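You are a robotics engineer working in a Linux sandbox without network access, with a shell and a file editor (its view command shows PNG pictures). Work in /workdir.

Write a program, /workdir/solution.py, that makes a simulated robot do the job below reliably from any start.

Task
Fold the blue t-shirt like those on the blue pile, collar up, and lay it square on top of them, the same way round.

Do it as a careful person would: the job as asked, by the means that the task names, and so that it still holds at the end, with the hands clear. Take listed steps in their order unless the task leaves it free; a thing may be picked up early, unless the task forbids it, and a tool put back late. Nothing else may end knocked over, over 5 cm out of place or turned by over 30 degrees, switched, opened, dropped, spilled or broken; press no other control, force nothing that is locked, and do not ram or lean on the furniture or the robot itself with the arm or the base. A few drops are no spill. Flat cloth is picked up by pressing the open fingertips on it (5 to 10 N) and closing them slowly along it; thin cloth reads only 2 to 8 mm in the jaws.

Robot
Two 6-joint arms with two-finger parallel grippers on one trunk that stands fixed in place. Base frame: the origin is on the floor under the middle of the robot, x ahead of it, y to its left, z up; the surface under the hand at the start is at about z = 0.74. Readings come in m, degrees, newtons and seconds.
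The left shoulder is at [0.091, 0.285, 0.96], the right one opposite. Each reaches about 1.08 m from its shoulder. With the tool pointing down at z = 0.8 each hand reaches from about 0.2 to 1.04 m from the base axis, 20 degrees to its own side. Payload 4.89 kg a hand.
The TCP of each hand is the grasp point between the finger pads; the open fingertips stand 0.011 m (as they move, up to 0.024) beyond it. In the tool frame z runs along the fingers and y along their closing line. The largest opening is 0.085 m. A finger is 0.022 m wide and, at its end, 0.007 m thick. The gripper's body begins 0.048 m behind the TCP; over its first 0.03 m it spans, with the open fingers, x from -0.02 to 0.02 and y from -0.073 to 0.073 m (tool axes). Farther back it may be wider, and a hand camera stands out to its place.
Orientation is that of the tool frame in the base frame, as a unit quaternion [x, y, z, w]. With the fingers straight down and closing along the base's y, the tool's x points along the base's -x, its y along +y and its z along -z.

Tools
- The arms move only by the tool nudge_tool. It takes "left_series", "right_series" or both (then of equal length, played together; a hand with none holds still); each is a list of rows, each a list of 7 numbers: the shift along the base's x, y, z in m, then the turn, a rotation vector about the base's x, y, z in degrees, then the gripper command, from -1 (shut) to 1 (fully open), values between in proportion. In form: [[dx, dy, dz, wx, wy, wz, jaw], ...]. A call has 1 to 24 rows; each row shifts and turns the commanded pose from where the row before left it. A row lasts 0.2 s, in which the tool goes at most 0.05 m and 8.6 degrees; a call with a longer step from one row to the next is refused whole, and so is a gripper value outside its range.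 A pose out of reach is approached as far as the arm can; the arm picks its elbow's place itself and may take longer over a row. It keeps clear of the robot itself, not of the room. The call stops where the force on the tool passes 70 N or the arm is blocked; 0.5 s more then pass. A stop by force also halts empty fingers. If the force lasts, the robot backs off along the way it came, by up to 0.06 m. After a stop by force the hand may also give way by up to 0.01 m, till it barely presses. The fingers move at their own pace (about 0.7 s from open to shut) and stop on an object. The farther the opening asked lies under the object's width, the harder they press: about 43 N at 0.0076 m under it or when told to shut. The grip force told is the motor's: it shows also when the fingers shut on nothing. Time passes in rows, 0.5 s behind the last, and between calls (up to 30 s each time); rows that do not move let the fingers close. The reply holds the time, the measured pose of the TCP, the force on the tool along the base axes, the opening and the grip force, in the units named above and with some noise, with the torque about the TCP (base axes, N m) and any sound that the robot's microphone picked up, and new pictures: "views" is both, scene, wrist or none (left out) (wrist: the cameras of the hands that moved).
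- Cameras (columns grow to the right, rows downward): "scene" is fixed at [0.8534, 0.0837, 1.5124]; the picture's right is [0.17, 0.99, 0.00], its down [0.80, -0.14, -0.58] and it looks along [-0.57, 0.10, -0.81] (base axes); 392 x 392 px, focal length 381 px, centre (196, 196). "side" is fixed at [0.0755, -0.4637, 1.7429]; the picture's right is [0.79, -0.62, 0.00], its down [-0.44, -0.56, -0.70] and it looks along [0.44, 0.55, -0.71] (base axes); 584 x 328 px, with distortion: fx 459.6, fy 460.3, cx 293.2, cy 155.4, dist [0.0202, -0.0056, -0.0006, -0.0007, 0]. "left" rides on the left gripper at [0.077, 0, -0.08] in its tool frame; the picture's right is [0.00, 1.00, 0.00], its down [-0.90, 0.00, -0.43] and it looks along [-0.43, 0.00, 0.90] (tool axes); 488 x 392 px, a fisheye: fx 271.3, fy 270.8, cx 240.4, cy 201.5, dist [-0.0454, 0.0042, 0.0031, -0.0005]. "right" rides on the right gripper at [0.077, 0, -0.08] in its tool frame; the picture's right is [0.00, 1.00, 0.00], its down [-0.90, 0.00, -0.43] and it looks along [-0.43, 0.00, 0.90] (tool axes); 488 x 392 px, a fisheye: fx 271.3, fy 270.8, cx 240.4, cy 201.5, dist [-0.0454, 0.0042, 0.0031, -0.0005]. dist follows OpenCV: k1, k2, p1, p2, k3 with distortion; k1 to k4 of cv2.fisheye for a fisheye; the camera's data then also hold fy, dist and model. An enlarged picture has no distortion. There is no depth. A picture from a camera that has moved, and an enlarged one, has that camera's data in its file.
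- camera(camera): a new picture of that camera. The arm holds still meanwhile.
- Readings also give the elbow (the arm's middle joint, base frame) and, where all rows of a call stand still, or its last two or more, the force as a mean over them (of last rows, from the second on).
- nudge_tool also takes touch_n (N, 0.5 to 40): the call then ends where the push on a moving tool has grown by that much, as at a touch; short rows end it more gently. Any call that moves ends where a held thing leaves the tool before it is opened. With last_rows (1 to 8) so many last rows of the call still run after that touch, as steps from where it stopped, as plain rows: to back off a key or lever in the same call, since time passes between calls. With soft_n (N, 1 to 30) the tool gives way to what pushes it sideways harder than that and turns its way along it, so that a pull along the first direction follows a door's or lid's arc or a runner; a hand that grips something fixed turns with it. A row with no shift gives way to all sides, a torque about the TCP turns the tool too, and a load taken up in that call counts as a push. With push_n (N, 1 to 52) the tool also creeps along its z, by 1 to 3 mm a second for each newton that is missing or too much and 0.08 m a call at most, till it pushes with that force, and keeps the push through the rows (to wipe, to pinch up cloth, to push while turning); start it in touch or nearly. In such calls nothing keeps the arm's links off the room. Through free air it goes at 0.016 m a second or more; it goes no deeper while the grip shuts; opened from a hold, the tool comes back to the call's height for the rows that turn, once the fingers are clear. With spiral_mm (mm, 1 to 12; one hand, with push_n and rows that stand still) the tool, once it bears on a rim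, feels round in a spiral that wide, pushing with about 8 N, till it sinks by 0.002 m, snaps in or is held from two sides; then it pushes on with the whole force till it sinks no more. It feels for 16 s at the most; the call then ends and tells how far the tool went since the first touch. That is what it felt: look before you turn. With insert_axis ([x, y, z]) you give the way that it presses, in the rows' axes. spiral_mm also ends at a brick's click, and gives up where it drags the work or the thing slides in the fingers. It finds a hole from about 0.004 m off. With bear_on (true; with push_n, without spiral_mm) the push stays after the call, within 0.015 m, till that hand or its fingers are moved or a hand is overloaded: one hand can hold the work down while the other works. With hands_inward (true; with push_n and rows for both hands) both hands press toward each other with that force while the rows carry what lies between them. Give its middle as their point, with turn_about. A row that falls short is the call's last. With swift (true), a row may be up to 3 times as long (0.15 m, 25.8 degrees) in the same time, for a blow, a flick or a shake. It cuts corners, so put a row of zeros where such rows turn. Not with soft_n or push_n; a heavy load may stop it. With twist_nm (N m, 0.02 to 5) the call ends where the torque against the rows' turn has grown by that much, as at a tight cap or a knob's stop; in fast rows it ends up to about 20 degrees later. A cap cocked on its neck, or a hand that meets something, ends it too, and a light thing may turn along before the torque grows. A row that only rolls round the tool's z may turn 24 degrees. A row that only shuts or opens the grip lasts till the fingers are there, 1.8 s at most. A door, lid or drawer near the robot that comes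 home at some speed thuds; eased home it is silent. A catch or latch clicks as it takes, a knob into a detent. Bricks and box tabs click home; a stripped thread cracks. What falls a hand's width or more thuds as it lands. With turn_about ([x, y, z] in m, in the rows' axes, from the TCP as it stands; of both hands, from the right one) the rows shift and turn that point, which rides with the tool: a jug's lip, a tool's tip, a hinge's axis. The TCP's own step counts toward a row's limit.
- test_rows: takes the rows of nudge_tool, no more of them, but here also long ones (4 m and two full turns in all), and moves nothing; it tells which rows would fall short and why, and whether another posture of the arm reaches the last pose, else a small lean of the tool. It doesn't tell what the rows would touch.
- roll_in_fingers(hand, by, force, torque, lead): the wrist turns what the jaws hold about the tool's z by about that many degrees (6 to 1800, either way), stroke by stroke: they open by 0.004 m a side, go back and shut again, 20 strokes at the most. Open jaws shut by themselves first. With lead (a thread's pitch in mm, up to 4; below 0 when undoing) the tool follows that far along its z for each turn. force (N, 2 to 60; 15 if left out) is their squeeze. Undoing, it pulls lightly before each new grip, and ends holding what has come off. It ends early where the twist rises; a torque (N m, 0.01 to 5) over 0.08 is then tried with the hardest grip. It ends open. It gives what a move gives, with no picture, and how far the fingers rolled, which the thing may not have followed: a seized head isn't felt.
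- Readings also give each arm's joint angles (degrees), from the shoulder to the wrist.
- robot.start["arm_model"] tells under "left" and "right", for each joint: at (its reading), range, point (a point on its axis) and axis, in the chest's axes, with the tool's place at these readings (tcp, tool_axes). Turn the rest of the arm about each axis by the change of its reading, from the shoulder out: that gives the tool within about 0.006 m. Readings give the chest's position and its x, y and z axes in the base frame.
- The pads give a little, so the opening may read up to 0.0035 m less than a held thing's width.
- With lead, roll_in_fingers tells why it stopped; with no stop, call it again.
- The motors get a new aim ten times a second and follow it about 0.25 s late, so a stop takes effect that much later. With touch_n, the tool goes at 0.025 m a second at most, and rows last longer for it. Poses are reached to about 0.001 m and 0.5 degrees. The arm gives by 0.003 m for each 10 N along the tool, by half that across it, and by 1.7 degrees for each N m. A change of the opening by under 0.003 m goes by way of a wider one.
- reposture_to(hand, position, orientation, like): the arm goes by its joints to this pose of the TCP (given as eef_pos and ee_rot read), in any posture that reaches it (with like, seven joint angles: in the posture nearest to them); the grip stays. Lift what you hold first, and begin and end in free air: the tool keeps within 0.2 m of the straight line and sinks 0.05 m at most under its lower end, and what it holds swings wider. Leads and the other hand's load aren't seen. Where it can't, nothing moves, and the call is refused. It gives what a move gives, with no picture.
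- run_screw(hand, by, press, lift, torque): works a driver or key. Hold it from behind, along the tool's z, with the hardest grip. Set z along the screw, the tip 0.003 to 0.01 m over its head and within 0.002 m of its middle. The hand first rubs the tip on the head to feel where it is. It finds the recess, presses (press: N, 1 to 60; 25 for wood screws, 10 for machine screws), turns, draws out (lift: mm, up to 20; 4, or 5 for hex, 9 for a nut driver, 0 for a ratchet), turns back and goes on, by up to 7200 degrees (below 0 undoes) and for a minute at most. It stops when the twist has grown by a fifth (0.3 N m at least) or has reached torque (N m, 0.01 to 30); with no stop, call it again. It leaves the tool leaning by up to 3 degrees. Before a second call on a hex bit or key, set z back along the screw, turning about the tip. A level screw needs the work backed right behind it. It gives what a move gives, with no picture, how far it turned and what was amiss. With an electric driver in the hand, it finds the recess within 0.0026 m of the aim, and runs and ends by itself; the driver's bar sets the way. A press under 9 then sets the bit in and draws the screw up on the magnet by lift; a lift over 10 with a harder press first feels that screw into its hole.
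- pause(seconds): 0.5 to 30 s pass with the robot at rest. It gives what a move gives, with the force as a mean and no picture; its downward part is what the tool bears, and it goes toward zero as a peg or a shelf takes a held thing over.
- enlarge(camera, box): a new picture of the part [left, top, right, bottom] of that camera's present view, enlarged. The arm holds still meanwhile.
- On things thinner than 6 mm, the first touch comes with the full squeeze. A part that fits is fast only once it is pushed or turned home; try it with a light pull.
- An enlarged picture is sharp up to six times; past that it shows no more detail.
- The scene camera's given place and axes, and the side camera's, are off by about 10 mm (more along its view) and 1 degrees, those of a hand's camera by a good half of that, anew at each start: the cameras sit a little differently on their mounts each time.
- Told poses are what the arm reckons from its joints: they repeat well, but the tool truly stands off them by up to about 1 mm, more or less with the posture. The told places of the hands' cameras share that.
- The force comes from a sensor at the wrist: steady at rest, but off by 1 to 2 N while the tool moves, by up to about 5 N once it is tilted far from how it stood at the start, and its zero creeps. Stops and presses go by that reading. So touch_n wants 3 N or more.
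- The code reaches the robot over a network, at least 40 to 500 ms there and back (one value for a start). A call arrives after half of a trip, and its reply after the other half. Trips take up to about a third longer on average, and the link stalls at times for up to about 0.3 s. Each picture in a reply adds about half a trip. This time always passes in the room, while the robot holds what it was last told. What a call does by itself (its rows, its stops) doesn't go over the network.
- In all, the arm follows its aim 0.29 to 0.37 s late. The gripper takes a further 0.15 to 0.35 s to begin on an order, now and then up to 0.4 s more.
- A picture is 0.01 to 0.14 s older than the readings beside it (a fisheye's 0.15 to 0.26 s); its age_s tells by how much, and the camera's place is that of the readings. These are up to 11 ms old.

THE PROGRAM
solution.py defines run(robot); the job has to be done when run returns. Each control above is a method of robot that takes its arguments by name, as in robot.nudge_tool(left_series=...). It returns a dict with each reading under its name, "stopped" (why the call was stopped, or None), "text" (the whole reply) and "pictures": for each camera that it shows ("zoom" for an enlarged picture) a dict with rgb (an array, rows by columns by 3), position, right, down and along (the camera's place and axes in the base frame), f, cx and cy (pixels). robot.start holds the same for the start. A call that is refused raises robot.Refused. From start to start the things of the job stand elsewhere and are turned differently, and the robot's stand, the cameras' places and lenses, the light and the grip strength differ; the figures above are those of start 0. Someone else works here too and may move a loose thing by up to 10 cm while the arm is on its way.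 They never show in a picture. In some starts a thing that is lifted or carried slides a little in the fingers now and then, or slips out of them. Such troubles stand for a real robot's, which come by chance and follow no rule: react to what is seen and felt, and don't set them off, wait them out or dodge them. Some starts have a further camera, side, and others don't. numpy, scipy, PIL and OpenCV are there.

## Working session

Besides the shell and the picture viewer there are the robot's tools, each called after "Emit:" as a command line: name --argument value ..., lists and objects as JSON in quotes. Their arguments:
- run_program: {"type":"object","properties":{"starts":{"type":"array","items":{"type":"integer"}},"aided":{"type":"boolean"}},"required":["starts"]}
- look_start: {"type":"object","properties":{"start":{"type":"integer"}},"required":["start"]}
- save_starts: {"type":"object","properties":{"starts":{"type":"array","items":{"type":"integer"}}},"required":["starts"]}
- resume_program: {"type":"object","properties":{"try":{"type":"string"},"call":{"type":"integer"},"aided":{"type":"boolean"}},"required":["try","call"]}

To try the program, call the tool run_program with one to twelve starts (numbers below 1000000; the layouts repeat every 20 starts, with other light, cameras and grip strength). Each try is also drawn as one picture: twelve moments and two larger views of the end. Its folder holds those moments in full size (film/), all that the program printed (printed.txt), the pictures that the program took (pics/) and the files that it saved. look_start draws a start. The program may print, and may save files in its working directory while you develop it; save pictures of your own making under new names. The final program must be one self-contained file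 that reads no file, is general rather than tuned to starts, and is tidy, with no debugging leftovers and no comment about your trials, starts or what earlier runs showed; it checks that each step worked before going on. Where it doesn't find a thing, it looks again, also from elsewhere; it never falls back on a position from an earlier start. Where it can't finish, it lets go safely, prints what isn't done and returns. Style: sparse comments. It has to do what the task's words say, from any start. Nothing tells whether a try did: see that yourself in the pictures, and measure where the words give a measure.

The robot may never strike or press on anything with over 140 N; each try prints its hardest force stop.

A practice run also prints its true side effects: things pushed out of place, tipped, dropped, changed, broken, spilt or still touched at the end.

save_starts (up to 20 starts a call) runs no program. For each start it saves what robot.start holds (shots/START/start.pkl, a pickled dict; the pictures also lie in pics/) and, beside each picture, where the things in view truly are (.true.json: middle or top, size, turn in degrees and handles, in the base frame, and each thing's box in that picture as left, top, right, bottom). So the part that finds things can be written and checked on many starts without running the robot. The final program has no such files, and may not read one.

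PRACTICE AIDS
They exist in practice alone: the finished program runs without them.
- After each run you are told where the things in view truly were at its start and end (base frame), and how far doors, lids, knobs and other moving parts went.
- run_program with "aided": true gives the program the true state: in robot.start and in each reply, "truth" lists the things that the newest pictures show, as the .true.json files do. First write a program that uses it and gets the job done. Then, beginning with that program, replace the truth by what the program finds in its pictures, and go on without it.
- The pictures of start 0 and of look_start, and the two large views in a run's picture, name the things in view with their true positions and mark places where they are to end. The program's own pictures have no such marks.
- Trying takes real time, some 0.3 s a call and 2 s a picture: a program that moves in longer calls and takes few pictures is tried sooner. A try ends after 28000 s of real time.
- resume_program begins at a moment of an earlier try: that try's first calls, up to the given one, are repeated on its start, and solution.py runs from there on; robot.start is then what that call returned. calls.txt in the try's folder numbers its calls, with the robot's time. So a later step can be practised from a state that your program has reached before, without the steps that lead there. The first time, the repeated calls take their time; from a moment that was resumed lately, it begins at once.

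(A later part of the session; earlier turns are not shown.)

```bash
cd /workdir && cat src/a_head.py src/c_arms.py
```

```text
"""Folds a t-shirt that lies face down and turns it over onto its pile.

Both sides are folded in, the hem is brought up to the shoulders, and the packet
is taken by its side and laid collar up on the pile. Only the hand cameras are used.
"""
from itertools import product

import cv2
import numpy as np
from scipy import ndimage
from scipy.optimize import least_squares
from scipy.spatial import cKDTree
from scipy.spatial.transform import Rotation as Rot

HANDS = ("left", "right")
SIDE = {"left": 1, "right": -1}
UP = np.array([0.0, 0.0, 1.0])
TABLE_Z = 0.74
TIP = 0.024  # shut fingertips beyond the TCP
OPEN = 0.085
FINGER = 0.007
DEPTH = 0.05  # how far the fingers reach over the folded shirt
SPLAYS = [{"left": a, "right": b} for a, b in sorted(product((0, -5, 5, -10), (0, 5, 10)), key=np.linalg.norm)]


class GiveUp(Exception):
    pass


class Stopped(Exception):
    pass


def unit(deg):
    return np.array([np.cos(np.radians(deg)), np.sin(np.radians(deg))])


def heading(v):
    return float(np.degrees(np.arctan2(v[1], v[0])))


def wrap(deg, period=360.0):
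    return (deg + period / 2) % period - period / 2


class Frame:
    """Plane coordinates: u runs toward the collar, v to its left."""

    def __init__(self, origin, yaw):
        self.origin, self.yaw = np.asarray(origin, float), yaw
        self.axes = np.array([unit(yaw), unit(yaw + 90)])

    def local(self, xy):
        return (np.asarray(xy)[..., :2] - self.origin) @ self.axes.T

    def world(self, uv):
        return np.asarray(uv) @ self.axes + self.origin


# ---------------------------------------------------------------- moving
# A pose is [x, y, z of the shut fingertips, yaw, lean toward +x, lean toward +y, opening].

def pose(xy, z, yaw=0.0, lean=(0.0, 0.0), gap=OPEN):
    return np.array([xy[0], xy[1], z, yaw, lean[0], lean[1], gap], float)


def changed(p, shift=(0.0, 0.0), rise=0.0, gap=None):
    return pose(p[:2] + shift, p[2] + rise, p[3], p[4:6], p[6] if gap is None else gap)


def rotation(p):
    lean = Rot.from_rotvec([-p[5], p[4], 0], degrees=True)
    return lean * Rot.from_euler("z", p[3], degrees=True) * Rot.from_quat([0, 1, 0, 0])


def posed(tip, rot, gap):
    back = -rot.apply(UP)
    lean = heading([back[2], np.hypot(*back[:2])]) * unit(heading(back))
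    yaw = -(rotation(pose([0, 0], 0, 0, lean)).inv() * rot).as_rotvec(degrees=True)[2]
    return pose(tip, tip[2], yaw, lean, gap)


def lower_finger(p, gap):
    """The inner edge of the lower fingertip of a leaning hand, seen from the pose's point."""
    rot = rotation(p)
    side = -np.sign(rot.apply([0, 1, 0])[2])
    return rot.apply([0, side * gap / 2, np.sqrt(0.0572 ** 2 - (gap / 2 - 0.006) ** 2) - 0.0572])


def on_lower_finger(p, thickness=0.0):
    """The pose whose lower fingertip is at p's point, with that much cloth in the jaws."""
    return np.append(p[:3] - lower_finger(p, max(p[6], thickness)), p[3:])


def between(a, b, count):
    return list(np.linspace(a, b, count + 1)[1:])


def arm_shape(hand, p):
    """Spheres (x, y, z, radius) along the arm in that pose, or None if it is out of reach."""
    side, tip = SIDE[hand], p[:3]
    base = np.array([0.06, 0.42 * side, 0.96])
    x, y, z = rotation(p).as_matrix().T
    wrist = tip - 0.266 * z
    radius = np.linalg.norm((wrist - base)[:2])
    if radius < 0.2:
        return None
    pan = heading(wrist - base) + side * np.degrees(np.arcsin(0.134 / radius))
    ahead, left = np.append(unit(pan), 0), np.append(unit(pan + 90), 0)
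    inward = -side * left
    link = np.cross(z, left)
    joint = wrist - 0.1 * link / np.linalg.norm(link)
    forearm = joint - 0.127 * inward
    out, rise = (forearm - base) @ ahead, forearm[2] - base[2]
    span = np.hypot(out, rise)
    if not 0.16 < span < 0.808:
        return None
    slope = np.arctan2(rise, out) + np.arccos((0.425 ** 2 + span ** 2 - 0.392 ** 2) / (2 * 0.425 * span))
    elbow = base + 0.425 * (np.cos(slope) * ahead + np.sin(slope) * UP)
    parts = [(base + 0.04 * inward, base + 0.158 * inward, 0.06), (base + 0.138 * inward, elbow + 0.138 * inward, 0.05),
             (elbow, elbow + 0.147 * inward, 0.055), (elbow, forearm, 0.04), (forearm - 0.02 * inward, joint, 0.04),
             (joint, wrist, 0.045), (wrist - 0.02 * z, tip - 0.12 * z, 0.04),
             (tip - 0.085 * z - 0.05 * y, tip - 0.085 * z + 0.05 * y, 0.022),
             (tip - 0.104 * z + 0.077 * x, tip - 0.14 * z + 0.05 * x, 0.022), (tip - 0.01 * z, tip - 0.08 * z, 0.015)]
    return np.vstack([np.linspace([*a, r], [*b, r], 9) for a, b, r in parts])


def arm_gap(a, b):
    return (np.linalg.norm(a[:, None, :3] - b[:, :3], axis=2) - a[:, 3:] - b[:, 3]).min()


def room_gap(shape, limits):
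    """Distance to the table, to its far and left ends and to the robot's stand."""
    moving = shape[18:]
    stand = np.hypot(np.maximum(moving[:, 0] - 0.17, 0), np.maximum(moving[:, 2] - 0.80, 0))
    wrist = shape[27:54, 2].min() - TABLE_Z - 0.072
    return min(wrist, (np.minimum((limits - moving[:, :2]).min(1), stand - 0.01) - moving[:, 3]).min())


class Arms:
    REST = {"left": pose([0.50, 0.28], 1.02), "right": pose([0.45, -0.18], 1.02)}

    def __init__(self, robot):
        self.robot, self.state = robot, robot.start
        self.gap = {hand: OPEN for hand in HANDS}
        self.limits = np.array([np.inf, np.inf])

    def tool(self, hand):
        return np.array(self.state[hand + "_eef_pos"]), Rot.from_quat(self.state[hand + "_ee_rot"])

    def pose(self, hand):
        tcp, rot = self.tool(hand)
        return posed(tcp + TIP * rot.apply(UP), rot, self.gap[hand])

    def opening(self, hand):
        return self.state[hand + "_finger_gap"]

    def push(self, hand):
        return self.state[hand + "_wrist_force"][2]

    def clearance(self, poses):
        """The least room that the arms have in these poses; negative if they cannot be taken."""
        shapes = [arm_shape(hand, p) for hand, p in poses.items()]
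        if any(shape is None for shape in shapes):
            return -1.0
        gaps = [room_gap(shape, self.limits) for shape in shapes]
        return min(gaps + [arm_gap(*shapes) - 0.025] if len(shapes) == 2 else gaps)

    def path_clearance(self, paths):
        return min(self.clearance(dict(zip(paths, poses))) for poses in zip(*paths.values()))

    def roomiest(self, plans, poses):
        """The first plan whose poses leave the arms room, or else the one that comes nearest to it."""
        tried = []
        for plan in plans:
            tried.append((self.path_clearance(poses(plan)), plan))
            if tried[-1][0] > 0.002:
                break
        return max(tried, key=lambda entry: entry[0])[1]

    def follow(self, paths, step=0.04, **options):
        """Runs through lists of poses, one list for each hand that moves."""
        dense = {hand: [self.pose(hand)] for hand in paths}
        for goals in zip(*paths.values()):
            deltas = [goal - dense[hand][-1] for hand, goal in zip(paths, goals)]
            count = max(max(np.linalg.norm(d[:3]) / step, np.linalg.norm(d[3:6]) / 7.0) for d in deltas)
            for hand, goal in zip(paths, goals):
                dense[hand] += between(dense[hand][-1], goal, max(1, int(np.ceil(count))))
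        rows = {hand: [self.row(a, b) for a, b in zip(poses, poses[1:])] for hand, poses in dense.items()}
        total = len(next(iter(rows.values())))
        for first in range(0, total, 24):
            self.send({hand: r[first:first + 24] for hand, r in rows.items()}, **options)
            for hand in paths:
                miss = (self.pose(hand) - dense[hand][min(first + 24, total)])[:2 if options else 3]
                if np.linalg.norm(miss) > 0.012:
                    raise Stopped(f"the {hand} hand fell short of its goal")

    @staticmethod
    def row(a, b):
        ra, rb = rotation(a), rotation(b)
        shift = b[:3] - a[:3] - TIP * (rb.apply(UP) - ra.apply(UP))
        return [*shift, *(rb * ra.inv()).as_rotvec(degrees=True), np.clip(2 * b[6] / OPEN - 1, -1, 1)]

    def send(self, rows, **options):
        series = {hand + "_series": np.array(r, float).tolist() for hand, r in rows.items()}
        self.state = self.robot.nudge_tool(**series, **options)
        self.gap.update({hand: (r[-1][6] + 1) * OPEN / 2 for hand, r in rows.items()})
        if self.state["stopped"]:
            raise Stopped(self.state["stopped"])

    def hold(self, hands, count, **options):
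        self.send({hand: [[0] * 6 + [2 * self.gap[hand] / OPEN - 1]] * count for hand in hands}, **options)

    def travel(self, goals):
        """Takes the empty hands to these poses, above all that is on the table and clear of each other."""
        now = {hand: self.pose(hand) for hand in HANDS}
        goals = {**now, **goals}

        def high(poses):
            return {hand: changed(p, rise=max(0, TABLE_Z + 0.12 - p[2])) for hand, p in poses.items()}

        a, b = high(now), high(goals)
        for via in ([], [{**a, "left": b["left"]}], [{**a, "right": b["right"]}], [self.REST],
                    [{**a, "right": self.REST["right"]}, {**b, "right": self.REST["right"]}]):
            stops = [a, *via, b]
            paths = {hand: [p for s, t in zip(stops, stops[1:]) for p in between(s[hand], t[hand], 8)] for hand in HANDS}
            if self.path_clearance(paths) > min(0, self.clearance(a), self.clearance(b)) - 0.003:
                return self.follow({hand: [stop[hand] for stop in stops + [goals]] for hand in HANDS})
        raise GiveUp("the arms have no clear way")
```

```bash
cd /workdir && cat src/d_job.py
```

```text
# ---------------------------------------------------------------- the job

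class Grip:
    """A pinch at an edge: the inner finger stays at `spot`, the outer one comes in along `out`."""

    def __init__(self, edge, out, bite, yaw, splay=0.0, margin=0.009):
        self.out, self.gap = out, bite + margin
        self.spot = edge - bite * out
        self.yaw = yaw + wrap(heading(out) - 90 - yaw, 180)
        self.lean = 2.0 * out + splay * unit(self.yaw)

    def pose(self, height):
        return pose(self.spot + self.out * self.gap / 2, TABLE_Z + height, self.yaw, self.lean, self.gap)

    def turn_over(self, start, end, height, lean):
        """The arc that lays the pinched edge over to `end`, and the poses that leave it there."""
        span = end - start
        yaw = self.yaw + 2 * wrap(heading(span) - 90 - self.yaw, 180)
        last = pose(end, TABLE_Z + height, yaw, lean * unit(heading(span)), 0)
        arc = between(pose(start, TABLE_Z + 0.004, self.yaw, self.lean, 0), last, 14)
        for p, t in zip(arc, np.linspace(0, 1, 15)[1:]):
            p[2] += 0.37 * np.linalg.norm(span) * np.sin(np.pi * t) ** 1.2
        free, away = on_lower_finger(changed(last, gap=0.04)), unit(2 * heading(span) - heading(-self.out))
        return arc, between(last, free, 3) + [free, changed(free, 0.02 * away, 0.008), changed(free, 0.03 * away, 0.05)]


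class Job:
    def __init__(self, robot):
        self.robot, self.arms = robot, Arms(robot)
        self.mounts = {hand: np.zeros(6) for hand in HANDS}
        self.shirt = self.pile = self.pile_top = None

    def look(self, hands=HANDS):
        pictures = {hand: self.robot.camera(camera=hand)["pictures"][hand] for hand in hands}
        return [View(hand, pic, self.arms.tool(hand), self.mounts) for hand, pic in pictures.items()]

    def survey(self):
        """Calibrates the hand cameras and finds the shirt, the pile and the table's ends."""
        flat = TABLE_Z + 0.002
        for ahead, up in ((0.0, 0.0), (0.08, 0.06), (-0.04, 0.1)):
            views = []
            for left, right in ((pose([0.42, 0.34], 1.12, 0, (8, -3)), pose([0.42, -0.12], 1.12, 0, (8, -5))),
                                (pose([0.56, 0.27], 1.04, -75), pose([0.56, -0.12], 1.04, 75)),
                                (pose([0.62, 0.22], 1.0, 0, (25, -12)), pose([0.62, -0.04], 1.0, 0, (25, -12)))):
                self.arms.travel({"left": changed(left, (ahead, 0), up), "right": changed(right, (ahead, 0), up)})
                views += self.look()
            shirt, pile = split_pile(cloth_map(views, flat))
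            if shirt is None or calibrate(views, grow(shirt, 15) & ~grow(pile, 20), flat) > 0.004:
                continue
            shirt, pile = split_pile(cloth_map(views, flat))
            if shirt is None:
                continue
            self.arms.limits = table_limits(views)
            self.shirt, self.pile = Shirt(shirt), Box(pile, 0)
            self.pile_top = surface_height(views, grow(pile, 15))
            if self.pile_top and len(self.shirt.cuffs) == 2 and self.shirt.asymmetry < 0.008:
                return self.find_pile()
        raise GiveUp("no open shirt and pile were found")

    def over_pile(self):
        for lean in (5, 12, 20, 28):
            p = pose(self.pile.frame.origin + [0.02, -0.01], self.pile_top + 0.2, 0, (18, -lean))
            if self.arms.clearance({"left": p}) > 0:
                return p
        return pose([0.45, self.arms.limits[1] - 0.2], self.pile_top + 0.24, 0, (18, -15))

    def find_pile(self):
        for _ in range(3):
            self.arms.travel({"left": self.over_pile(), "right": Arms.REST["right"]})
            views, before = self.look(["left"]), self.pile.frame
            mask = cloth_map(views, self.pile_top - 0.008)
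            prints = views[0].sample(views[0].yellow, GRID, self.pile_top) > 0.5
            cores = [core for core in blobs(shrink(mask, 0.04 / CELL)) if (core & prints).any()]
            if cores:
                self.pile = Box(blobs(mask & grow(cores[0], 0.058 / CELL))[0], 0)
                if np.linalg.norm(self.pile.frame.origin - before.origin) < 0.04:
                    return
        raise GiveUp("the pile could not be measured")

    def find_cloth(self, centre, length, height):
        """Looks from both sides at the piece of cloth that was last about `centre`."""
        z = 1.08 if length > 0.3 else 0.98
        for up in (0.0, 0.1):
            x = max(centre[0] - (0.02 if length > 0.3 else -0.02), 0.38)
            self.arms.travel({hand: pose([x, centre[1] + 0.115 * SIDE[hand]], z + up, 0, (8, 0)) for hand in HANDS})
            views = self.look()
            mask = cloth_map(views, TABLE_Z + height)
            prints = sum(view.sample(view.yellow, GRID, self.pile_top) for view in views) > 0.5
            cores = blobs(shrink(mask, 0.04 / CELL))
            own = [core for core in cores if area(core & prints) < 0.001]
            if own:
                far = [ndimage.distance_transform_edt(~core) for core in cores if core is not own[0]]
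                near = ndimage.distance_transform_edt(~own[0])
                for other in far:
                    mask &= (other > near) | (other > 0.06 / CELL)
                return next(piece for piece in blobs(mask) if (piece & own[0]).any())
        raise GiveUp("the shirt was lost from sight")

    def press(self, hands, force):
        for _ in range(4):
            self.arms.hold(hands, 5, push_n=force)
            if all(self.arms.push(hand) > 0.6 * force for hand in hands):
                return

    def slide(self, shift):
        """Draws the open shirt over the table by its leading edge."""
        arms, way = self.arms, unit(heading(shift))
        line = GRID[self.shirt.mask].mean(0) + np.arange(0, 0.3, CELL)[:, None] * way
        spot = line[lookup(shrink(self.shirt.mask, 0.035 / CELL), line)][-1]
        down = pose(spot, TABLE_Z + 0.008, wrap(heading(shift), 180), gap=0.07)
        hand = max(HANDS, key=lambda hand: arms.clearance({**Arms.REST, hand: down}))
        arms.travel({**Arms.REST, hand: down})
        self.press([hand], 3.5)
        arms.follow({hand: [changed(arms.pose(hand), shift)]}, 0.01, push_n=3.5)
        arms.follow({hand: [changed(arms.pose(hand), rise=0.05)]}, 0.02)

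    def make_room(self):
        """Slides the shirt away from the robot's stand and from the pile if the fingers need the space."""
        shirt = self.shirt
        near = GRID[shirt.mask][:, 0].min()
        shift = np.array([0.26 - near if near < 0.23 else 0.0, 0.0])
        gap = np.linalg.norm(self.pile.points - shirt.frame.world(shirt.cuffs[1][0]) - shift, axis=1).min()
        shift[1] = gap - 0.05 if gap < 0.035 else 0.0
        if shift.any():
            self.slide(shift)
            self.shirt = Shirt(self.find_cloth(GRID[shirt.mask].mean(0) + shift, shirt.length, 0.002))

    def pinch(self, grips):
        arms = self.arms
        arms.follow({hand: [grip.pose(0.008)] for hand, grip in grips.items()})
        self.press(grips, 6.5)
        shut = {hand: changed(arms.pose(hand), -grip.out * grip.gap / 2, gap=0) for hand, grip in grips.items()}
        arms.follow({hand: between(arms.pose(hand), p, 6) + [p] for hand, p in shut.items()}, push_n=6.5)

    def lay_over(self, plans):
        """Pinches, turns over and lets go, by the first plan for which the arms have room."""
        arms = self.arms

        def poses(plan):
            return {hand: [grip.pose(0.12), grip.pose(0.0)] + arc[1::2] + leave[-2:]
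                    for hand, (grip, arc, leave) in plan.items()}

        plan = arms.roomiest(plans, poses)
        grips, arcs, leaves = (dict(zip(plan, part)) for part in zip(*plan.values()))
        arms.travel({**Arms.REST, **{hand: grip.pose(0.07) for hand, grip in grips.items()}})
        self.pinch(grips)
        arms.follow(arcs)
        arms.follow(leaves, 0.02)

    def side_plans(self, side, corners):
        frame, mirror = self.shirt.frame, np.array([1, side])
        for splays, lean in product(SPLAYS, (34, 24, 14)):
            plan = {}
            for hand, (corner, out, bite, edge) in corners.items():
                grip = Grip(frame.world(corner * mirror), unit(frame.yaw + side * out), bite, 0, splays[hand])
                u, v = frame.local(grip.spot) * mirror
                end = frame.world([u, side * (2 * edge - v + 0.005)])
                plan[hand] = grip, *grip.turn_over(grip.spot, end, 0.026, lean)
            yield plan

    def fold_side(self, side):
        shirt, edge = self.shirt, self.pile.width / 2
        corners = {"left": (shirt.cuffs[side][0], 82, 0.035, edge + 0.003),
                   "right": (np.array([0, shirt.half]), 125, 0.04, edge - 0.005)}
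        self.lay_over(self.side_plans(side, corners))
        return self.find_cloth(shirt.frame.world([shirt.length / 2, 0]), shirt.length, 0.004)

    def hem_plans(self, strip):
        frame, bite = strip.frame, 0.03
        u, v = frame.local(strip.points).T
        shoulder = u.max() - self.shirt.length + self.shirt.shoulder(strip.width / 2)
        slack = frame.world([u.min(), 0])[0] - 0.25
        for lean, pull, splay in product((32, 22, 12), (slack, slack + 0.04, slack - 0.04), (3, 6)):
            plan, back = {}, -max(pull, 0) * frame.axes[0]
            for hand, side in SIDE.items():
                across = np.polyval(strip.edge(side), u.min()) - side * 0.02
                hem = u[abs(v - across) < 0.011].min()
                grip = Grip(frame.world([hem, across]), -frame.axes[0], bite, -90 * side, -splay, 0.012)
                end = frame.world([shoulder - 0.01, across])
                arc, leave = grip.turn_over(grip.spot + back, end + back, 0.034, lean)
                drag = [pose(grip.spot + k * back, TABLE_Z + 0.01, grip.yaw, grip.lean, 0) for k in (0.15, 0.4, 0.75, 1)]
                plan[hand] = grip, drag + arc, leave
            yield plan

    def fold_hem(self, strip):
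        self.lay_over(self.hem_plans(strip))
        centre = (self.arms.pose("left") + self.arms.pose("right"))[:2] / 2 - 0.1 * strip.frame.axes[0]
        return self.find_cloth(centre, self.pile.length, 0.012)

    def turn_packet(self, packet):
        """Spins the packet under two fingertips until its collar end faces the robot."""
        arms, centre = self.arms, packet.frame.origin
        turn = wrap(180 - packet.frame.yaw)
        start = pose(centre, TABLE_Z + 0.016, -turn / 2)
        arms.travel({"left": Arms.REST["left"], "right": start})
        self.press(["right"], 4.0)
        end = arms.pose("right")
        end[3] += turn
        arms.follow({"right": [end]}, push_n=4.0)
        arms.follow({"right": [changed(arms.pose("right"), rise=0.06)]}, 0.02)
        return self.find_cloth(centre, self.pile.length, 0.012)

    def packet_grips(self, packet):
        frame, grips = packet.frame, {}
        u, v = frame.local(packet.points).T
        across = np.polyval(packet.edge(-1), packet.length / 2) + 0.022
        end = u[abs(v - across) < 0.008].max()
        grips["left"] = Grip(frame.world([end, across]), frame.axes[0], 0.045, -90, -4, 0.012)
        corner = [end - 0.022, np.polyval(packet.edge(1), end)]
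        grips["right"] = Grip(frame.world(corner), unit(frame.yaw + 60), 0.042, 0, 0, 0.014)
        return grips

    def carry_plans(self, packet):
        arms, pile = self.arms, self.pile.frame
        table = Frame(packet.frame.world([-packet.length / 2, 0]), packet.frame.yaw - 180)
        nose = Frame(pile.world([-packet.length / 2, 0]), pile.yaw)
        held = {hand: table.local(arms.pose(hand)) * [-1, 1] for hand in HANDS}

        def at(hand, frame, ahead, z, pitch, bend, slant):
            reach, v = held[hand]
            turn = Rot.from_euler("zyz", [-slant, -pitch, frame.yaw], degrees=True)
            du, dz = reach * unit(pitch)
            return posed([*frame.world([ahead + du, v]), z + dz], turn * rotation(pose([0, 0], 0, -90 * SIDE[hand], (90 - bend, 0))), 0)

        for slants, tilt, rest in product(((20, 62), (10, 62), (30, 62), (20, 75), (32, 75), (32, 88)), (15, 35), (42, 55)):
            paths = {}
            for hand, first, slant in zip(HANDS, (0, 60), slants):
                lift = [at(hand, table, 0, TABLE_Z + 0.01 + 0.0003 * (180 - a), a, 90 - a, first) for a in range(170, 89, -10)]
                over = [at(hand, table, 0, self.pile_top + 0.05, 90, 0, first),
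                        at(hand, nose, 0.012, self.pile_top + 0.05, 90, -tilt, slant)]
                down = [at(hand, nose, 0.012, self.pile_top + 0.024, a, rest - (tilt + rest) * a / 90, slant) for a in range(90, -1, -10)]
                paths[hand] = lift + over[:1] + between(*over, 5) + down
            yield paths
```

```bash
cd /workdir && cat src/b_vision.py; cat dev/e11.py dev/t7.py dev/mk.sh dev/dbg.py dev/e8.py
```

```text
# ---------------------------------------------------------------- seeing

CELL = 0.002
CORNER = np.array([0.08, -0.50])
GRID = np.stack(np.meshgrid(np.arange(540), np.arange(680), indexing="ij"), -1) * CELL + CORNER


def disc(radius):
    size = 2 * int(round(radius)) + 1
    return cv2.getStructuringElement(cv2.MORPH_ELLIPSE, (size, size))


def grow(mask, radius):
    return cv2.dilate(mask.astype(np.uint8), disc(radius)) > 0


def shrink(mask, radius):
    return cv2.erode(mask.astype(np.uint8), disc(radius)) > 0


def blobs(mask):
    labels, count = ndimage.label(mask)
    sizes = np.bincount(labels.ravel())[1:]
    return [labels == k + 1 for k in np.argsort(-sizes)[:6]]


def area(mask):
    return mask.sum() * CELL ** 2


def outline(mask):
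    contours, _ = cv2.findContours(mask.astype(np.uint8), cv2.RETR_EXTERNAL, cv2.CHAIN_APPROX_NONE)
    return max(contours, key=len)[:, 0, ::-1] * CELL + CORNER


def lookup(grid, xy):
    index = np.rint((np.asarray(xy) - CORNER) / CELL).astype(int)
    index = np.clip(index, 0, np.array(grid.shape) - 1)
    return grid[index[..., 0], index[..., 1]]


class View:
    """A fisheye picture, sorted into blue cloth, its yellow print and the table."""

    def __init__(self, hand, pic, tool, mounts):
        self.hand, self.pic, self.tool, self.mounts = hand, pic, tool, mounts
        rgb = cv2.GaussianBlur(np.asarray(pic["rgb"], np.float32), (0, 0), 0.8)
        tint = np.log((rgb[..., 2] + 4) / (rgb[..., 0] + 4))
        green = np.log((rgb[..., 1] + 4) / (rgb[..., 0] + 4))
        wood = (tint < -0.08) & (tint > -0.55) & (green > -0.3) & (rgb[..., 0] > 50)
        level = -0.25
        if wood.sum() > 2000:
            counts, edges = np.histogram(tint[wood], 47, (-0.55, -0.08))
            level = edges[ndimage.gaussian_filter1d(counts.astype(float), 2).argmax()] + 0.005
        self.tint = tint - level
        self.blue = grow(shrink((self.tint > 0.8) & (rgb[..., 2] > 24), 1), 1)
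        self.table = grow(shrink((abs(self.tint) < 0.16) & (rgb[..., 0] > 30), 1), 1)
        self.yellow = grow(shrink((self.tint < -0.25) & (green > -0.3) & (rgb[..., 0] > 60), 1), 1)
        self.cloth = (self.tint > 0.52) & grow(self.blue, 2) | grow(self.yellow, 5)

    def camera(self, mount=None):
        mount = self.mounts[self.hand] if mount is None else mount
        axes = np.array([self.pic[k] for k in ("right", "down", "along")], float).T
        return self.pic["position"] + axes @ mount[3:], axes @ Rot.from_rotvec(mount[:3]).as_matrix()

    def distort(self, theta):
        return 1 + theta ** 2 * np.polyval(np.asarray(self.pic["dist"])[3::-1], theta ** 2)

    def project(self, points, mount=None):
        position, axes = self.camera(mount)
        p = (points - position) @ axes
        r = np.hypot(p[..., 0], p[..., 1]) + 1e-9
        theta = np.minimum(np.arctan2(r, p[..., 2]), 1.5)
        scale = (theta * self.distort(theta) / r)[..., None]
        return p[..., :2] * scale * [self.pic["f"], self.pic["fy"]] + [self.pic["cx"] - 0.5, self.pic["cy"] - 0.5]

    def rays(self, pixels):
        q = (pixels + 0.5 - [self.pic["cx"], self.pic["cy"]]) / [self.pic["f"], self.pic["fy"]]
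        r = theta = np.linalg.norm(q, axis=1) + 1e-9
        for _ in range(6):
            theta = r / self.distort(theta)
        return np.column_stack([q * (np.sin(theta) / r)[:, None], np.cos(theta)])

    def land(self, rays, z, mount=None):
        position, axes = self.camera(mount)
        d = rays @ axes.T
        return position[:2] + d[:, :2] * ((z - position[2]) / np.minimum(d[:, 2], -1e-3))[:, None]

    def sample(self, image, xy, z):
        uv = self.project(np.dstack([xy, np.full(xy.shape[:2], z)])).astype(np.float32)
        return cv2.remap(image.astype(np.float32), uv[..., 0], uv[..., 1], cv2.INTER_LINEAR)

    def votes(self, z):
        """Seen from above: 1 for cloth, -1 for bare table, 0 where neither shows."""
        bare = grow(self.table, 2) & ~self.cloth
        return self.sample(self.cloth.astype(np.float32) - bare, GRID, z)

    def edge_rays(self):
        """Rays to the places where cloth meets the table."""
        fine = cv2.resize(self.tint.astype(np.float32), None, fx=3, fy=3, interpolation=cv2.INTER_LINEAR)
        contours, _ = cv2.findContours((fine > 0.52).astype(np.uint8), cv2.RETR_LIST, cv2.CHAIN_APPROX_NONE)
        points = np.vstack([np.zeros((0, 2), int)] + [c[::3, 0] for c in contours if len(c) > 90])
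        good = grow(self.blue, 3) & grow(self.table, 4)
        good[:4] = good[-4:] = good[:, :4] = good[:, -4:] = False
        points = points[good[points[:, 1] // 3, points[:, 0] // 3]]
        return self.rays((points + 0.5) / 3 - 0.5)


def cloth_map(views, z):
    votes = sum(view.votes(z) for view in views)
    return ndimage.binary_fill_holes(grow(shrink(votes > 0.01, 1), 1))


def split_pile(mask):
    """The largest piece of cloth and the rest, parted also where they touch."""
    cores = blobs(shrink(mask, 0.05 / CELL))
    if len(cores) < 2:
        return None, None
    distance = [ndimage.distance_transform_edt(~core) * CELL for core in cores[:2]]
    pile = mask & (distance[1] < 0.075) & (distance[1] < distance[0])
    return blobs(mask & ~pile)[0], blobs(pile)[0]


def finger_misfit(views):
    """Finds the open fingertips in one camera; returns their miss in pixels as a function of its mount."""
    w, y, z = 0.011, 0.043, 0.0093
    edges = [([w, y + 0.003, z], [w, y + 0.006, z]), ([-w, y, z - 0.008], [-w, y, z - 0.028]),
             ([w, y + FINGER, z - 0.002], [w, y + FINGER, z - 0.008]), ([0.008, y, z], [-0.006, y, z])]
    view, (tcp, rot) = views[0], views[0].tool
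    image = np.log(np.max([np.max(v.pic["rgb"], axis=2) for v in views], axis=0).astype(np.float32) + 60)
    points, normals = [], []
    for side in (1, -1):
        inside = view.project(tcp + rot.apply([0, side * (y + 0.003), 0]), np.zeros(6))
        for ends in edges:
            line = tcp + rot.apply(np.linspace(*ends, 5) * [1, side, 1])
            pixels = view.project(line, np.zeros(6))
            normal = unit(heading(pixels[-1] - pixels[0]) + 90)
            points.append(line)
            normals.append([normal * np.sign(normal @ (pixels[2] - inside))] * 5)
    points, normals = np.vstack(points), np.vstack(normals)

    def contrast(pixels, reach):
        ahead, behind = (np.moveaxis((pixels + s * reach * normals)[..., ::-1], -1, 0) for s in (1, -1))
        return ndimage.map_coordinates(image, ahead, order=1) - ndimage.map_coordinates(image, behind, order=1)

    shifts = np.mgrid[-18:19, -18:19, -18:19].reshape(3, -1, 1).transpose(1, 2, 0) * 0.001
    trials = view.project(points + shifts, np.zeros(6))
    pixels = trials[np.clip(contrast(trials, 2.5), -0.3, 0.4).sum(1).argmax()]
    steps = np.linspace(-3.5, 3.5, 29)
    rise = np.maximum(contrast(pixels + steps[:, None, None] * normals, 1), 1e-3) ** 4
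    pixels = pixels + (steps @ rise / rise.sum(0))[:, None] * normals
    return lambda mount: ((view.project(points, mount) - pixels) * normals).sum(1)


def calibrate(views, region, z):
    """Fits the cameras' mounts to their fingertips and so that a flat outline is the same in all views."""
    mounts = views[0].mounts
    rays = [view.edge_rays() for view in views]
    rays = [r[lookup(region, view.land(r, z))] for view, r in zip(views, rays)]
    used = [(view, r) for view, r in zip(views, rays) if len(r) > 100]
    if {view.hand for view, _ in used} != set(HANDS):
        return np.inf
    fingers = [finger_misfit([view for view in views if view.hand == hand]) for hand in HANDS]
    spread = np.tile([0.012] * 3 + [0.006] * 3, 2)

    def landed(x):
        x = dict(zip(HANDS, (x * spread).reshape(2, 6)))
        return [view.land(r, z, x[view.hand]) for view, r in used]

    def misses(x, pairs):
        p = landed(x)
        return np.concatenate([((p[i][a] - p[j][b]) * n).sum(1) for i, j, a, b, n in pairs])

    def costs(x, pairs):
        tips = [misfit(mount) for misfit, mount in zip(fingers, (x * spread).reshape(2, 6))]
        return np.concatenate([misses(x, pairs) / 0.002, *tips, x * 0.7])

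    x = np.zeros(12)
    for gate in (0.03, 0.015, 0.008, 0.005):
        points, pairs = landed(x), []
        for j, target in enumerate(points):
            tree = cKDTree(target)
            near = target[tree.query(target, 9)[1]]
            near -= near.mean(1, keepdims=True)
            normals = np.linalg.eigh(near.transpose(0, 2, 1) @ near)[1][..., 0]
            for i in range(j):
                a = np.arange(0, len(points[i]), 4)
                gap, b = tree.query(points[i][a])
                pairs.append((i, j, a[gap < gate], b[gap < gate], normals[b[gap < gate]]))
        x = least_squares(costs, x, args=(pairs,), loss="soft_l1", max_nfev=15).x
    mounts.update(zip(HANDS, (x * spread).reshape(2, 6)))
    points = landed(x)
    gaps = [cKDTree(np.vstack(points[:i] + points[i + 1:])).query(p)[0] for i, p in enumerate(points)]
    return max(np.percentile(gap, 70) for gap in gaps)


def table_limits(views):
    """How far the table goes ahead and to the left; walls may stand beyond."""
    seen = sum(view.sample(view.table | view.cloth, GRID, TABLE_Z) for view in views)
    top = blobs(shrink(seen > 0.5, 4))[0]
    ends = [np.where(top, GRID[..., k], -1).max(axis=k) for k in (0, 1)]
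    return np.array([np.percentile(e[e > -1], 70) for e in ends]) + 4 * CELL


def surface_height(views, region):
    """The level at which the print on a piece of cloth agrees between the views."""
    xy = GRID[region][None, ::2]
    levels = np.arange(TABLE_Z, TABLE_Z + 0.13, 0.002)
    scores = []
    for z in levels:
        prints = np.array([view.sample(view.yellow, xy, z) for view in views])
        plain = np.array([view.sample(view.blue, xy, z) for view in views])
        same = (prints.sum(0) ** 2 - (prints ** 2).sum(0)).sum()
        scores.append(same / (same + 4 * (prints.sum(0) * plain.sum(0)).sum() + prints.sum() + 1))
    return levels[np.argmax(scores)] if max(scores) > 0.25 else None


class Box:
    """The rectangle that best matches an outline; its frame sits in the middle."""

    def __init__(self, mask, yaw):
        self.mask, self.points = mask, outline(mask)
        centre, _, angle = cv2.minAreaRect(self.points.astype(np.float32))
        self.frame = Frame(centre, yaw + wrap(angle - yaw, 90))
        for _ in range(3):
            uv = self.frame.local(self.points)
            self.length, self.width = np.ptp(uv, axis=0)
            left, right = self.edge(1), self.edge(-1)
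            ends = [np.percentile(uv[s * uv[:, 0] > 0.4 * self.length, 0], 50 + 25 * s) for s in (-1, 1)]
            self.length, self.width = ends[1] - ends[0], left[1] - right[1]
            self.taper = (left[0] - right[0]) * self.length
            slope, middle = (left + right) / 2
            self.frame = Frame(self.frame.world([np.mean(ends), middle]), self.frame.yaw + heading([1, slope]))
        self.fill = area(mask) / (self.length * self.width)
        self.overhang = (abs(self.frame.local(self.points)) - [self.length / 2, self.width / 2]).max()

    def edge(self, side):
        u, v = self.frame.local(self.points).T
        on = (abs(u) < 0.36 * self.length) & (side * v > 0)
        return np.polyfit(u[on], v[on], 1)


class Shirt:
    """The outline of the open shirt; its frame sits in the middle of the hem."""

    def __init__(self, mask):
        self.mask, points = mask, outline(mask)
        centre = GRID[mask].mean(0)
        tree = cKDTree(points)

        def asymmetry(yaw):
            frame = Frame(centre, yaw)
            return tree.query(frame.world(frame.local(points[::4]) * [1, -1]))[0].mean()

        yaw = min(np.arange(-90, 90, 2.0), key=asymmetry)
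        yaw = min(yaw + np.arange(-2, 2, 0.1), key=asymmetry)
        self.asymmetry = asymmetry(yaw)
        u, v = Frame(centre, yaw).local(points).T
        if u[abs(v).argmax()] < 0:
            yaw, u, v = wrap(yaw + 180), -u, -v
        hem = np.median(u[u < u.min() + 0.012]) - CELL
        self.frame = Frame(centre + hem * unit(yaw), yaw)
        self.shape = self.frame.local(points)
        u, v = self.shape.T
        self.length = u.max() + CELL
        self.half = np.median(abs(v[(u > 0.1 * self.length) & (u < 0.45 * self.length)])) + CELL
        self.cuffs = {}
        for side in (1, -1):
            sleeve = self.shape[side * v > self.half + 0.015] * [1, side]
            if len(sleeve):
                self.cuffs[side] = sleeve[(sleeve @ [0.25, 1]).argmax()], sleeve[(sleeve @ [-1, 0.25]).argmax()]

    def shoulder(self, v):
        """The length of the shirt at that distance from its middle."""
        return self.shape[abs(abs(self.shape[:, 1]) - v) < 0.004, 0].max()

    def follow(self, mask, side):
        """Moves the frame to where the unfolded side now lies; returns the misfit."""
        own = self.shape[side * self.shape[:, 1] > -0.03]
        points = outline(mask)
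        tree, fits = cKDTree(points), []
        uv = self.frame.local(points)
        moved = [(uv[:, 0].min() + uv[:, 0].max() - self.length) / 2,
                 side * ((side * uv[:, 1]).max() - (side * own[:, 1]).max())]
        for frame in (self.frame, Frame(self.frame.world(moved), self.frame.yaw)):
            for _ in range(60):
                gap, index = tree.query(frame.world(own))
                keep = gap < max(0.008, 2.5 * np.percentile(gap, 75))
                a, b = own[keep], points[index[keep]]
                m = (a - a.mean(0)).T @ (b - b.mean(0))
                yaw = heading([m[0, 0] + m[1, 1], m[0, 1] - m[1, 0]])
                frame = Frame(b.mean(0) - Frame([0, 0], yaw).world(a.mean(0)), yaw)
            fits.append((np.percentile(gap, 85), frame))
        misfit, self.frame = min(fits, key=lambda fit: fit[0])
        self.mask = mask
        return misfit

    def reach(self, side):
        """How far the cloth now goes to that side, at five places from hem to shoulder."""
        u, v = self.frame.local(outline(self.mask)).T
        return np.array([np.max(side * v[abs(u - k * self.length) < 0.02], initial=0) + CELL / 2
                         for k in (0.08, 0.3, 0.5, 0.7, 0.88)])

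def side_pose(frame, u, v, z, splay, tilt, gap=0.0):
    rot = Rot.from_euler("yxz", [180 + splay, -tilt, frame.yaw], degrees=True)
    return posed([*frame.world([u, v]), z], rot, gap)

def both(frame, spec, way):
    return {h: [side_pose(frame, u, v, z, s * k, tilt, *g) for v, z, k, tilt, *g in way] for h, (u, s) in spec.items()}

def go(job, paths, step=0.02):
    LOG("clear", R3([job.arms.clearance(dict(zip(paths, p))) for p in zip(*paths.values())]))
    job.arms.follow(paths, step)

def carry(job, packet, spec, depth, start):
    arms, F, P, top, W = job.arms, packet.frame, job.pile.frame, job.pile_top, packet.width
    r = W - depth
    go(job, both(F, spec, start))
    go(job, both(F, spec, [(-0.03, TABLE_Z + r + 0.05, 1, 0), (0.0, TABLE_Z + r + 0.08, 1, -30)]))
    go(job, both(P, spec, [(-0.12, top + r + 0.05, 1, -60), (0.065, top + r + 0.04, 1, -65)]))
    go(job, both(P, spec, [(0.06, top + r, 1, -65), (0.03, top + r - 0.02, 1, -65)]))
    last = depth - W / 2
    go(job, both(P, spec, [(-0.01, top + 0.08, 1, -66), (last + 0.01, top + 0.05, 1, -70), (last, top + 0.028, 1, -74)]))
    now = {h: arms.pose(h) for h in HANDS}
    free = {h: on_lower_finger(changed(p, rise=-0.004, gap=0.04)) for h, p in now.items()}
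    go(job, {h: between(now[h], free[h], 3) + [free[h]] for h in HANDS})
    go(job, {h: [changed(free[h], -0.08 * P.axes[1])] for h in HANDS}, 0.015)
    WATCH.clear()
    job.find_pile(); LOG("end", show(job.pile)); zoom(job, [*job.pile.frame.origin, 0.79], 0.35, "scene")
    arms.travel({"left": pose(P.world([0.05, -0.15]), top + 0.09, 0, (0, -50))}); job.look(["left"])

def begin(robot):
    job = restore(robot, STATE)
    m = cloth_map(job.look(), TABLE_Z + 0.012)
    packet = Box([b for b in blobs(m) if GRID[b][:, 1].mean() < 0.25][0], 0); LOG(show(packet))
    WATCH.append(eye(job, ("left", "right", "scene")))
    return job, packet

def finish(job):
    arms, P, top = job.arms, job.pile.frame, job.pile_top
    now = {h: arms.pose(h) for h in HANDS}
    free = {h: on_lower_finger(changed(p, rise=-0.003, gap=0.04)) for h, p in now.items()}
    go(job, {h: between(now[h], free[h], 3) + [free[h]] for h in HANDS})
    go(job, {h: [changed(free[h], -0.06 * P.axes[1], 0.004)] for h in HANDS}, 0.015)
    WATCH.clear()
    job.find_pile(); LOG("end", show(job.pile)); zoom(job, [*job.pile.frame.origin, 0.79], 0.35, "scene")
    arms.travel({"left": pose(P.world([0.05, -0.15]), top + 0.06, 0, (0, -60))}); job.look(["left"])

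def let_go(job):
    arms, P, top = job.arms, job.pile.frame, job.pile_top
    now = {h: arms.pose(h) for h in HANDS}
    free = {h: on_lower_finger(changed(p, rise=-0.003, gap=0.04)) for h, p in now.items()}
    go(job, {h: between(now[h], free[h], 3) + [free[h]] for h in HANDS})
    go(job, {h: [changed(free[h], 0.045 * unit(heading(free[h][4:6])), 0.004), changed(free[h], 0.05 * unit(heading(free[h][4:6])), 0.05)] for h in HANDS}, 0.015)
    WATCH.clear()
    job.find_pile(); LOG("end", show(job.pile)); zoom(job, [*job.pile.frame.origin, 0.79], 0.35, "scene")
    arms.travel({"left": pose(P.world([0.05, -0.15]), top + 0.06, 0, (0, -60))}); job.look(["left"])

def run(robot):
    job = restore(robot, STATE); arms = job.arms; job.pile_top = 0.782
    m = cloth_map(job.look(), TABLE_Z + 0.004)
    strip = Box([b for b in blobs(m) if GRID[b][:, 1].mean() < 0.25][0], 0); LOG(show(strip))
    packet = Box(job.fold_hem(strip), 0); LOG(show(packet))
    packet = Box(job.turn_packet(packet), 180); LOG(show(packet)); dump(job, "s4")
    grips = job.packet_grips(packet)
    LOG("clear", arms.clearance({h: g.pose(0) for h, g in grips.items()}))
    arms.travel({h: g.pose(0.07) for h, g in grips.items()})
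    job.pinch(grips); eye(job, ("left", "right", "scene"))()
    WATCH.append(eye(job, ("left", "right", "scene")))
    paths = arms.roomiest(job.carry_plans(packet), lambda p: p)
    for a, b in ((0, 10), (10, 15), (15, 20), (20, 25)):
        go(job, {h: p[a:b] for h, p in paths.items()}, 0.03)
    let_go(job)
exec(open('/workdir/dev/tv.py').read())
from lay import L
import json
class R: start={}
def fill(P):
    m = np.zeros(GRID.shape[:2], np.uint8); cv2.fillPoly(m, [np.rint((np.array(P) - CORNER) / CELL).astype(np.int32)[:, ::-1].copy()], 1); return m > 0
sh=np.array([[-.107,-.088],[.093,-.088],[.113,-.05],[.1,0],[.113,.05],[.093,.088],[-.107,.088]])
for n,l in L.items():
    job=Job(R); arms=job.arms
    arms.limits=np.array([l['tray'][0]+.48,.59 if l['tray'][1]<-.36 else .64 if l['tray'][1]<-.3 else .71 if n==1 else .69])
    job.pile=Box(fill(Frame(l['pile'],l['pyaw']).world(sh)),0); job.pile_top=.782
    packet=Box(fill(Frame([.595,l['hem'][1]+.3*np.sin(np.radians(l['yaw']))],180).world(sh)),180)
    g=job.packet_grips(packet)
    shut={h:changed(k.pose(.005),-k.out*k.gap/2) for h,k in g.items()}
    arms.pose=lambda h:shut[h]
    plans=list(job.carry_plans(packet)); p=arms.roomiest(plans,lambda p:p)
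    print(n,round(1000*arms.clearance(shut)),[i for i,q in enumerate(plans) if q is p],[round(1000*arms.clearance(dict(zip(p,q)))) for q in zip(*p.values())][::2])
    if n==0:
        for h in p: print(shut[h].round(2)); print(np.round(p[h],2)[::3])
#!/bin/bash
cd /workdir; cat src/*.py dev/dbg.py > solution.py
[ -n "$2" ] && echo "STATE = $(cat $2)" >> solution.py
cat dev/$1.py >> solution.py; python3 -m py_compile solution.py

import time, pickle
T0 = time.time()
def LOG(*a):
    with open("log.txt", "a") as f: print(*a, file=f)
_send = Arms.send
def send(self, rows, **o):
    try: _send(self, rows, **o)
    finally:
        l = self.state
        LOG(f"[{l['time']:.1f}|{time.time()-T0:.0f}] n{len(next(iter(rows.values())))}{'P' if 'push_n' in o else ''}", *[f"{h[0]}:{np.round(self.pose(h)[:3],3).tolist()}{np.round(self.pose(h)[3:6]).astype(int).tolist()} F{l[h+'_wrist_force'][2]} g{l[h+'_finger_gap']*1000:.1f}/{l[h+'_grip_force']:.0f}" for h in rows], l["stopped"] or "",
            *[x for x in l["text"].split("\n") if not x.startswith(("left_", "right_", "chest", "time", "left joints", "right joints", "truth"))])
Arms.send = send
def R3(x): return np.round(np.array(x, float), 3).tolist()
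def show(b): return f"c{R3(b.frame.origin)} yaw{b.frame.yaw:.1f} L{b.length:.3f} W{b.width:.3f} taper{b.taper:.3f} fill{b.fill:.2f} over{b.overhang:.3f}"
CAMS = {}
def zoom(job, P, size=0.2, cam="scene"):
    if cam not in CAMS: CAMS[cam] = (job.robot.start.get("pictures") or {}).get(cam) or job.robot.camera(camera=cam)["pictures"][cam]
    p = CAMS[cam]; d = np.array(P) - p["position"]; H, W = p["rgb"].shape[:2]
    u, v = p["cx"] + p["f"] * (d @ p["right"]) / (d @ p["along"]), p["cy"] + p["f"] * (d @ p["down"]) / (d @ p["along"])
    r = min(max(size / 2 * p["f"] / np.linalg.norm(d), 20), H / 2 - 1)
    u = np.clip(u, r, W - r); v = np.clip(v, r, H - r)
    return job.robot.enlarge(camera=cam, box=[int(u - r), int(v - r), int(u + r), int(v + r)])
def look(self, hands=HANDS):
    out = []; seen = set()
    for hand in hands:
        r = self.robot.camera(camera=hand)
        for t in r.get("truth") or []:
            if t["name"] == "blue t-shirt" and not seen: seen.add(1); LOG("   TRUTH", {k: v for k, v in t.items() if k not in ("name", "box", "centre")})
        out.append(View(hand, r["pictures"][hand], self.arms.tool(hand), self.mounts))
    return out
Job.look = look
def dump(job, name):
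    import json
    s = job.shirt; p = job.pile
    json.dump(dict(mounts={h: m.tolist() for h, m in job.mounts.items()}, limits=job.arms.limits.tolist(), top=float(job.pile_top), shape=np.round(s.shape, 4).tolist(), frame=[*s.frame.origin, s.frame.yaw], pile=np.round(p.points, 4).tolist(), gap=job.arms.gap, t=job.arms.state["time"]), open(name + ".json", "w"))
    LOG("DUMP", name, job.arms.state["time"])
def restore(robot, d):
    job = Job(robot)
    if "left_eef_pos" not in robot.start: job.arms.state = robot.pause(seconds=0.5)
    def fill(P):
        m = np.zeros(GRID.shape[:2], np.uint8); cv2.fillPoly(m, [np.rint((np.array(P) - CORNER) / CELL).astype(np.int32)[:, ::-1].copy()], 1); return m > 0
    job.mounts.update({h: np.array(m) for h, m in d["mounts"].items()}); job.arms.limits = np.array(d["limits"]); job.pile_top = d["top"]; job.arms.gap = d["gap"]
    job.shirt = Shirt(fill(Frame(d["frame"][:2], d["frame"][2]).world(d["shape"]))); job.pile = Box(fill(d["pile"]), 0)
    return job
WATCH = []
_follow = Arms.follow
def follow(self, paths, *a, **o):
    _follow(self, paths, *a, **o)
    for w in WATCH: w()
Arms.follow = follow
def eye(job, cams=("left", "right"), size=0.4):
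    def w():
        for c in cams:
            if c in HANDS: job.look([c])
            elif c == "scene" or "side" in job.robot.start["pictures"] or "side" in CAMS: zoom(job, job.arms.pose("left")[:3] - [0, 0, 0.03], size, c)
    return w

def run(robot):
    job = Job(robot); job.survey(); s = job.shirt
    LOG("mounts", {h: R3(m * 1000) for h, m in job.mounts.items()}, "limits", job.arms.limits, "top", job.pile_top, show(job.pile))
    job.make_room(); s = job.shirt
    LOG("shirt", R3(s.frame.origin), s.frame.yaw, s.length, s.half, s.cuffs, s.asymmetry)
    m = job.fold_side(-1)
    LOG("misfit", s.follow(m, 1), R3(s.frame.origin), s.frame.yaw, "reach", R3(s.reach(-1)), R3(s.reach(1)))
    strip = Box(job.fold_side(1), 0)
    LOG("strip", show(strip)); dump(job, "s2")
    packet = Box(job.fold_hem(strip), 0)
    LOG("packet", show(packet)); dump(job, "s3")
    WATCH.append(eye(job, ("left", "right", "scene")))
    job.take_packet(packet); dump(job, "s4")
    job.lay_on_pile(packet)
    WATCH.clear()
    job.find_pile(); LOG("end", show(job.pile))
```

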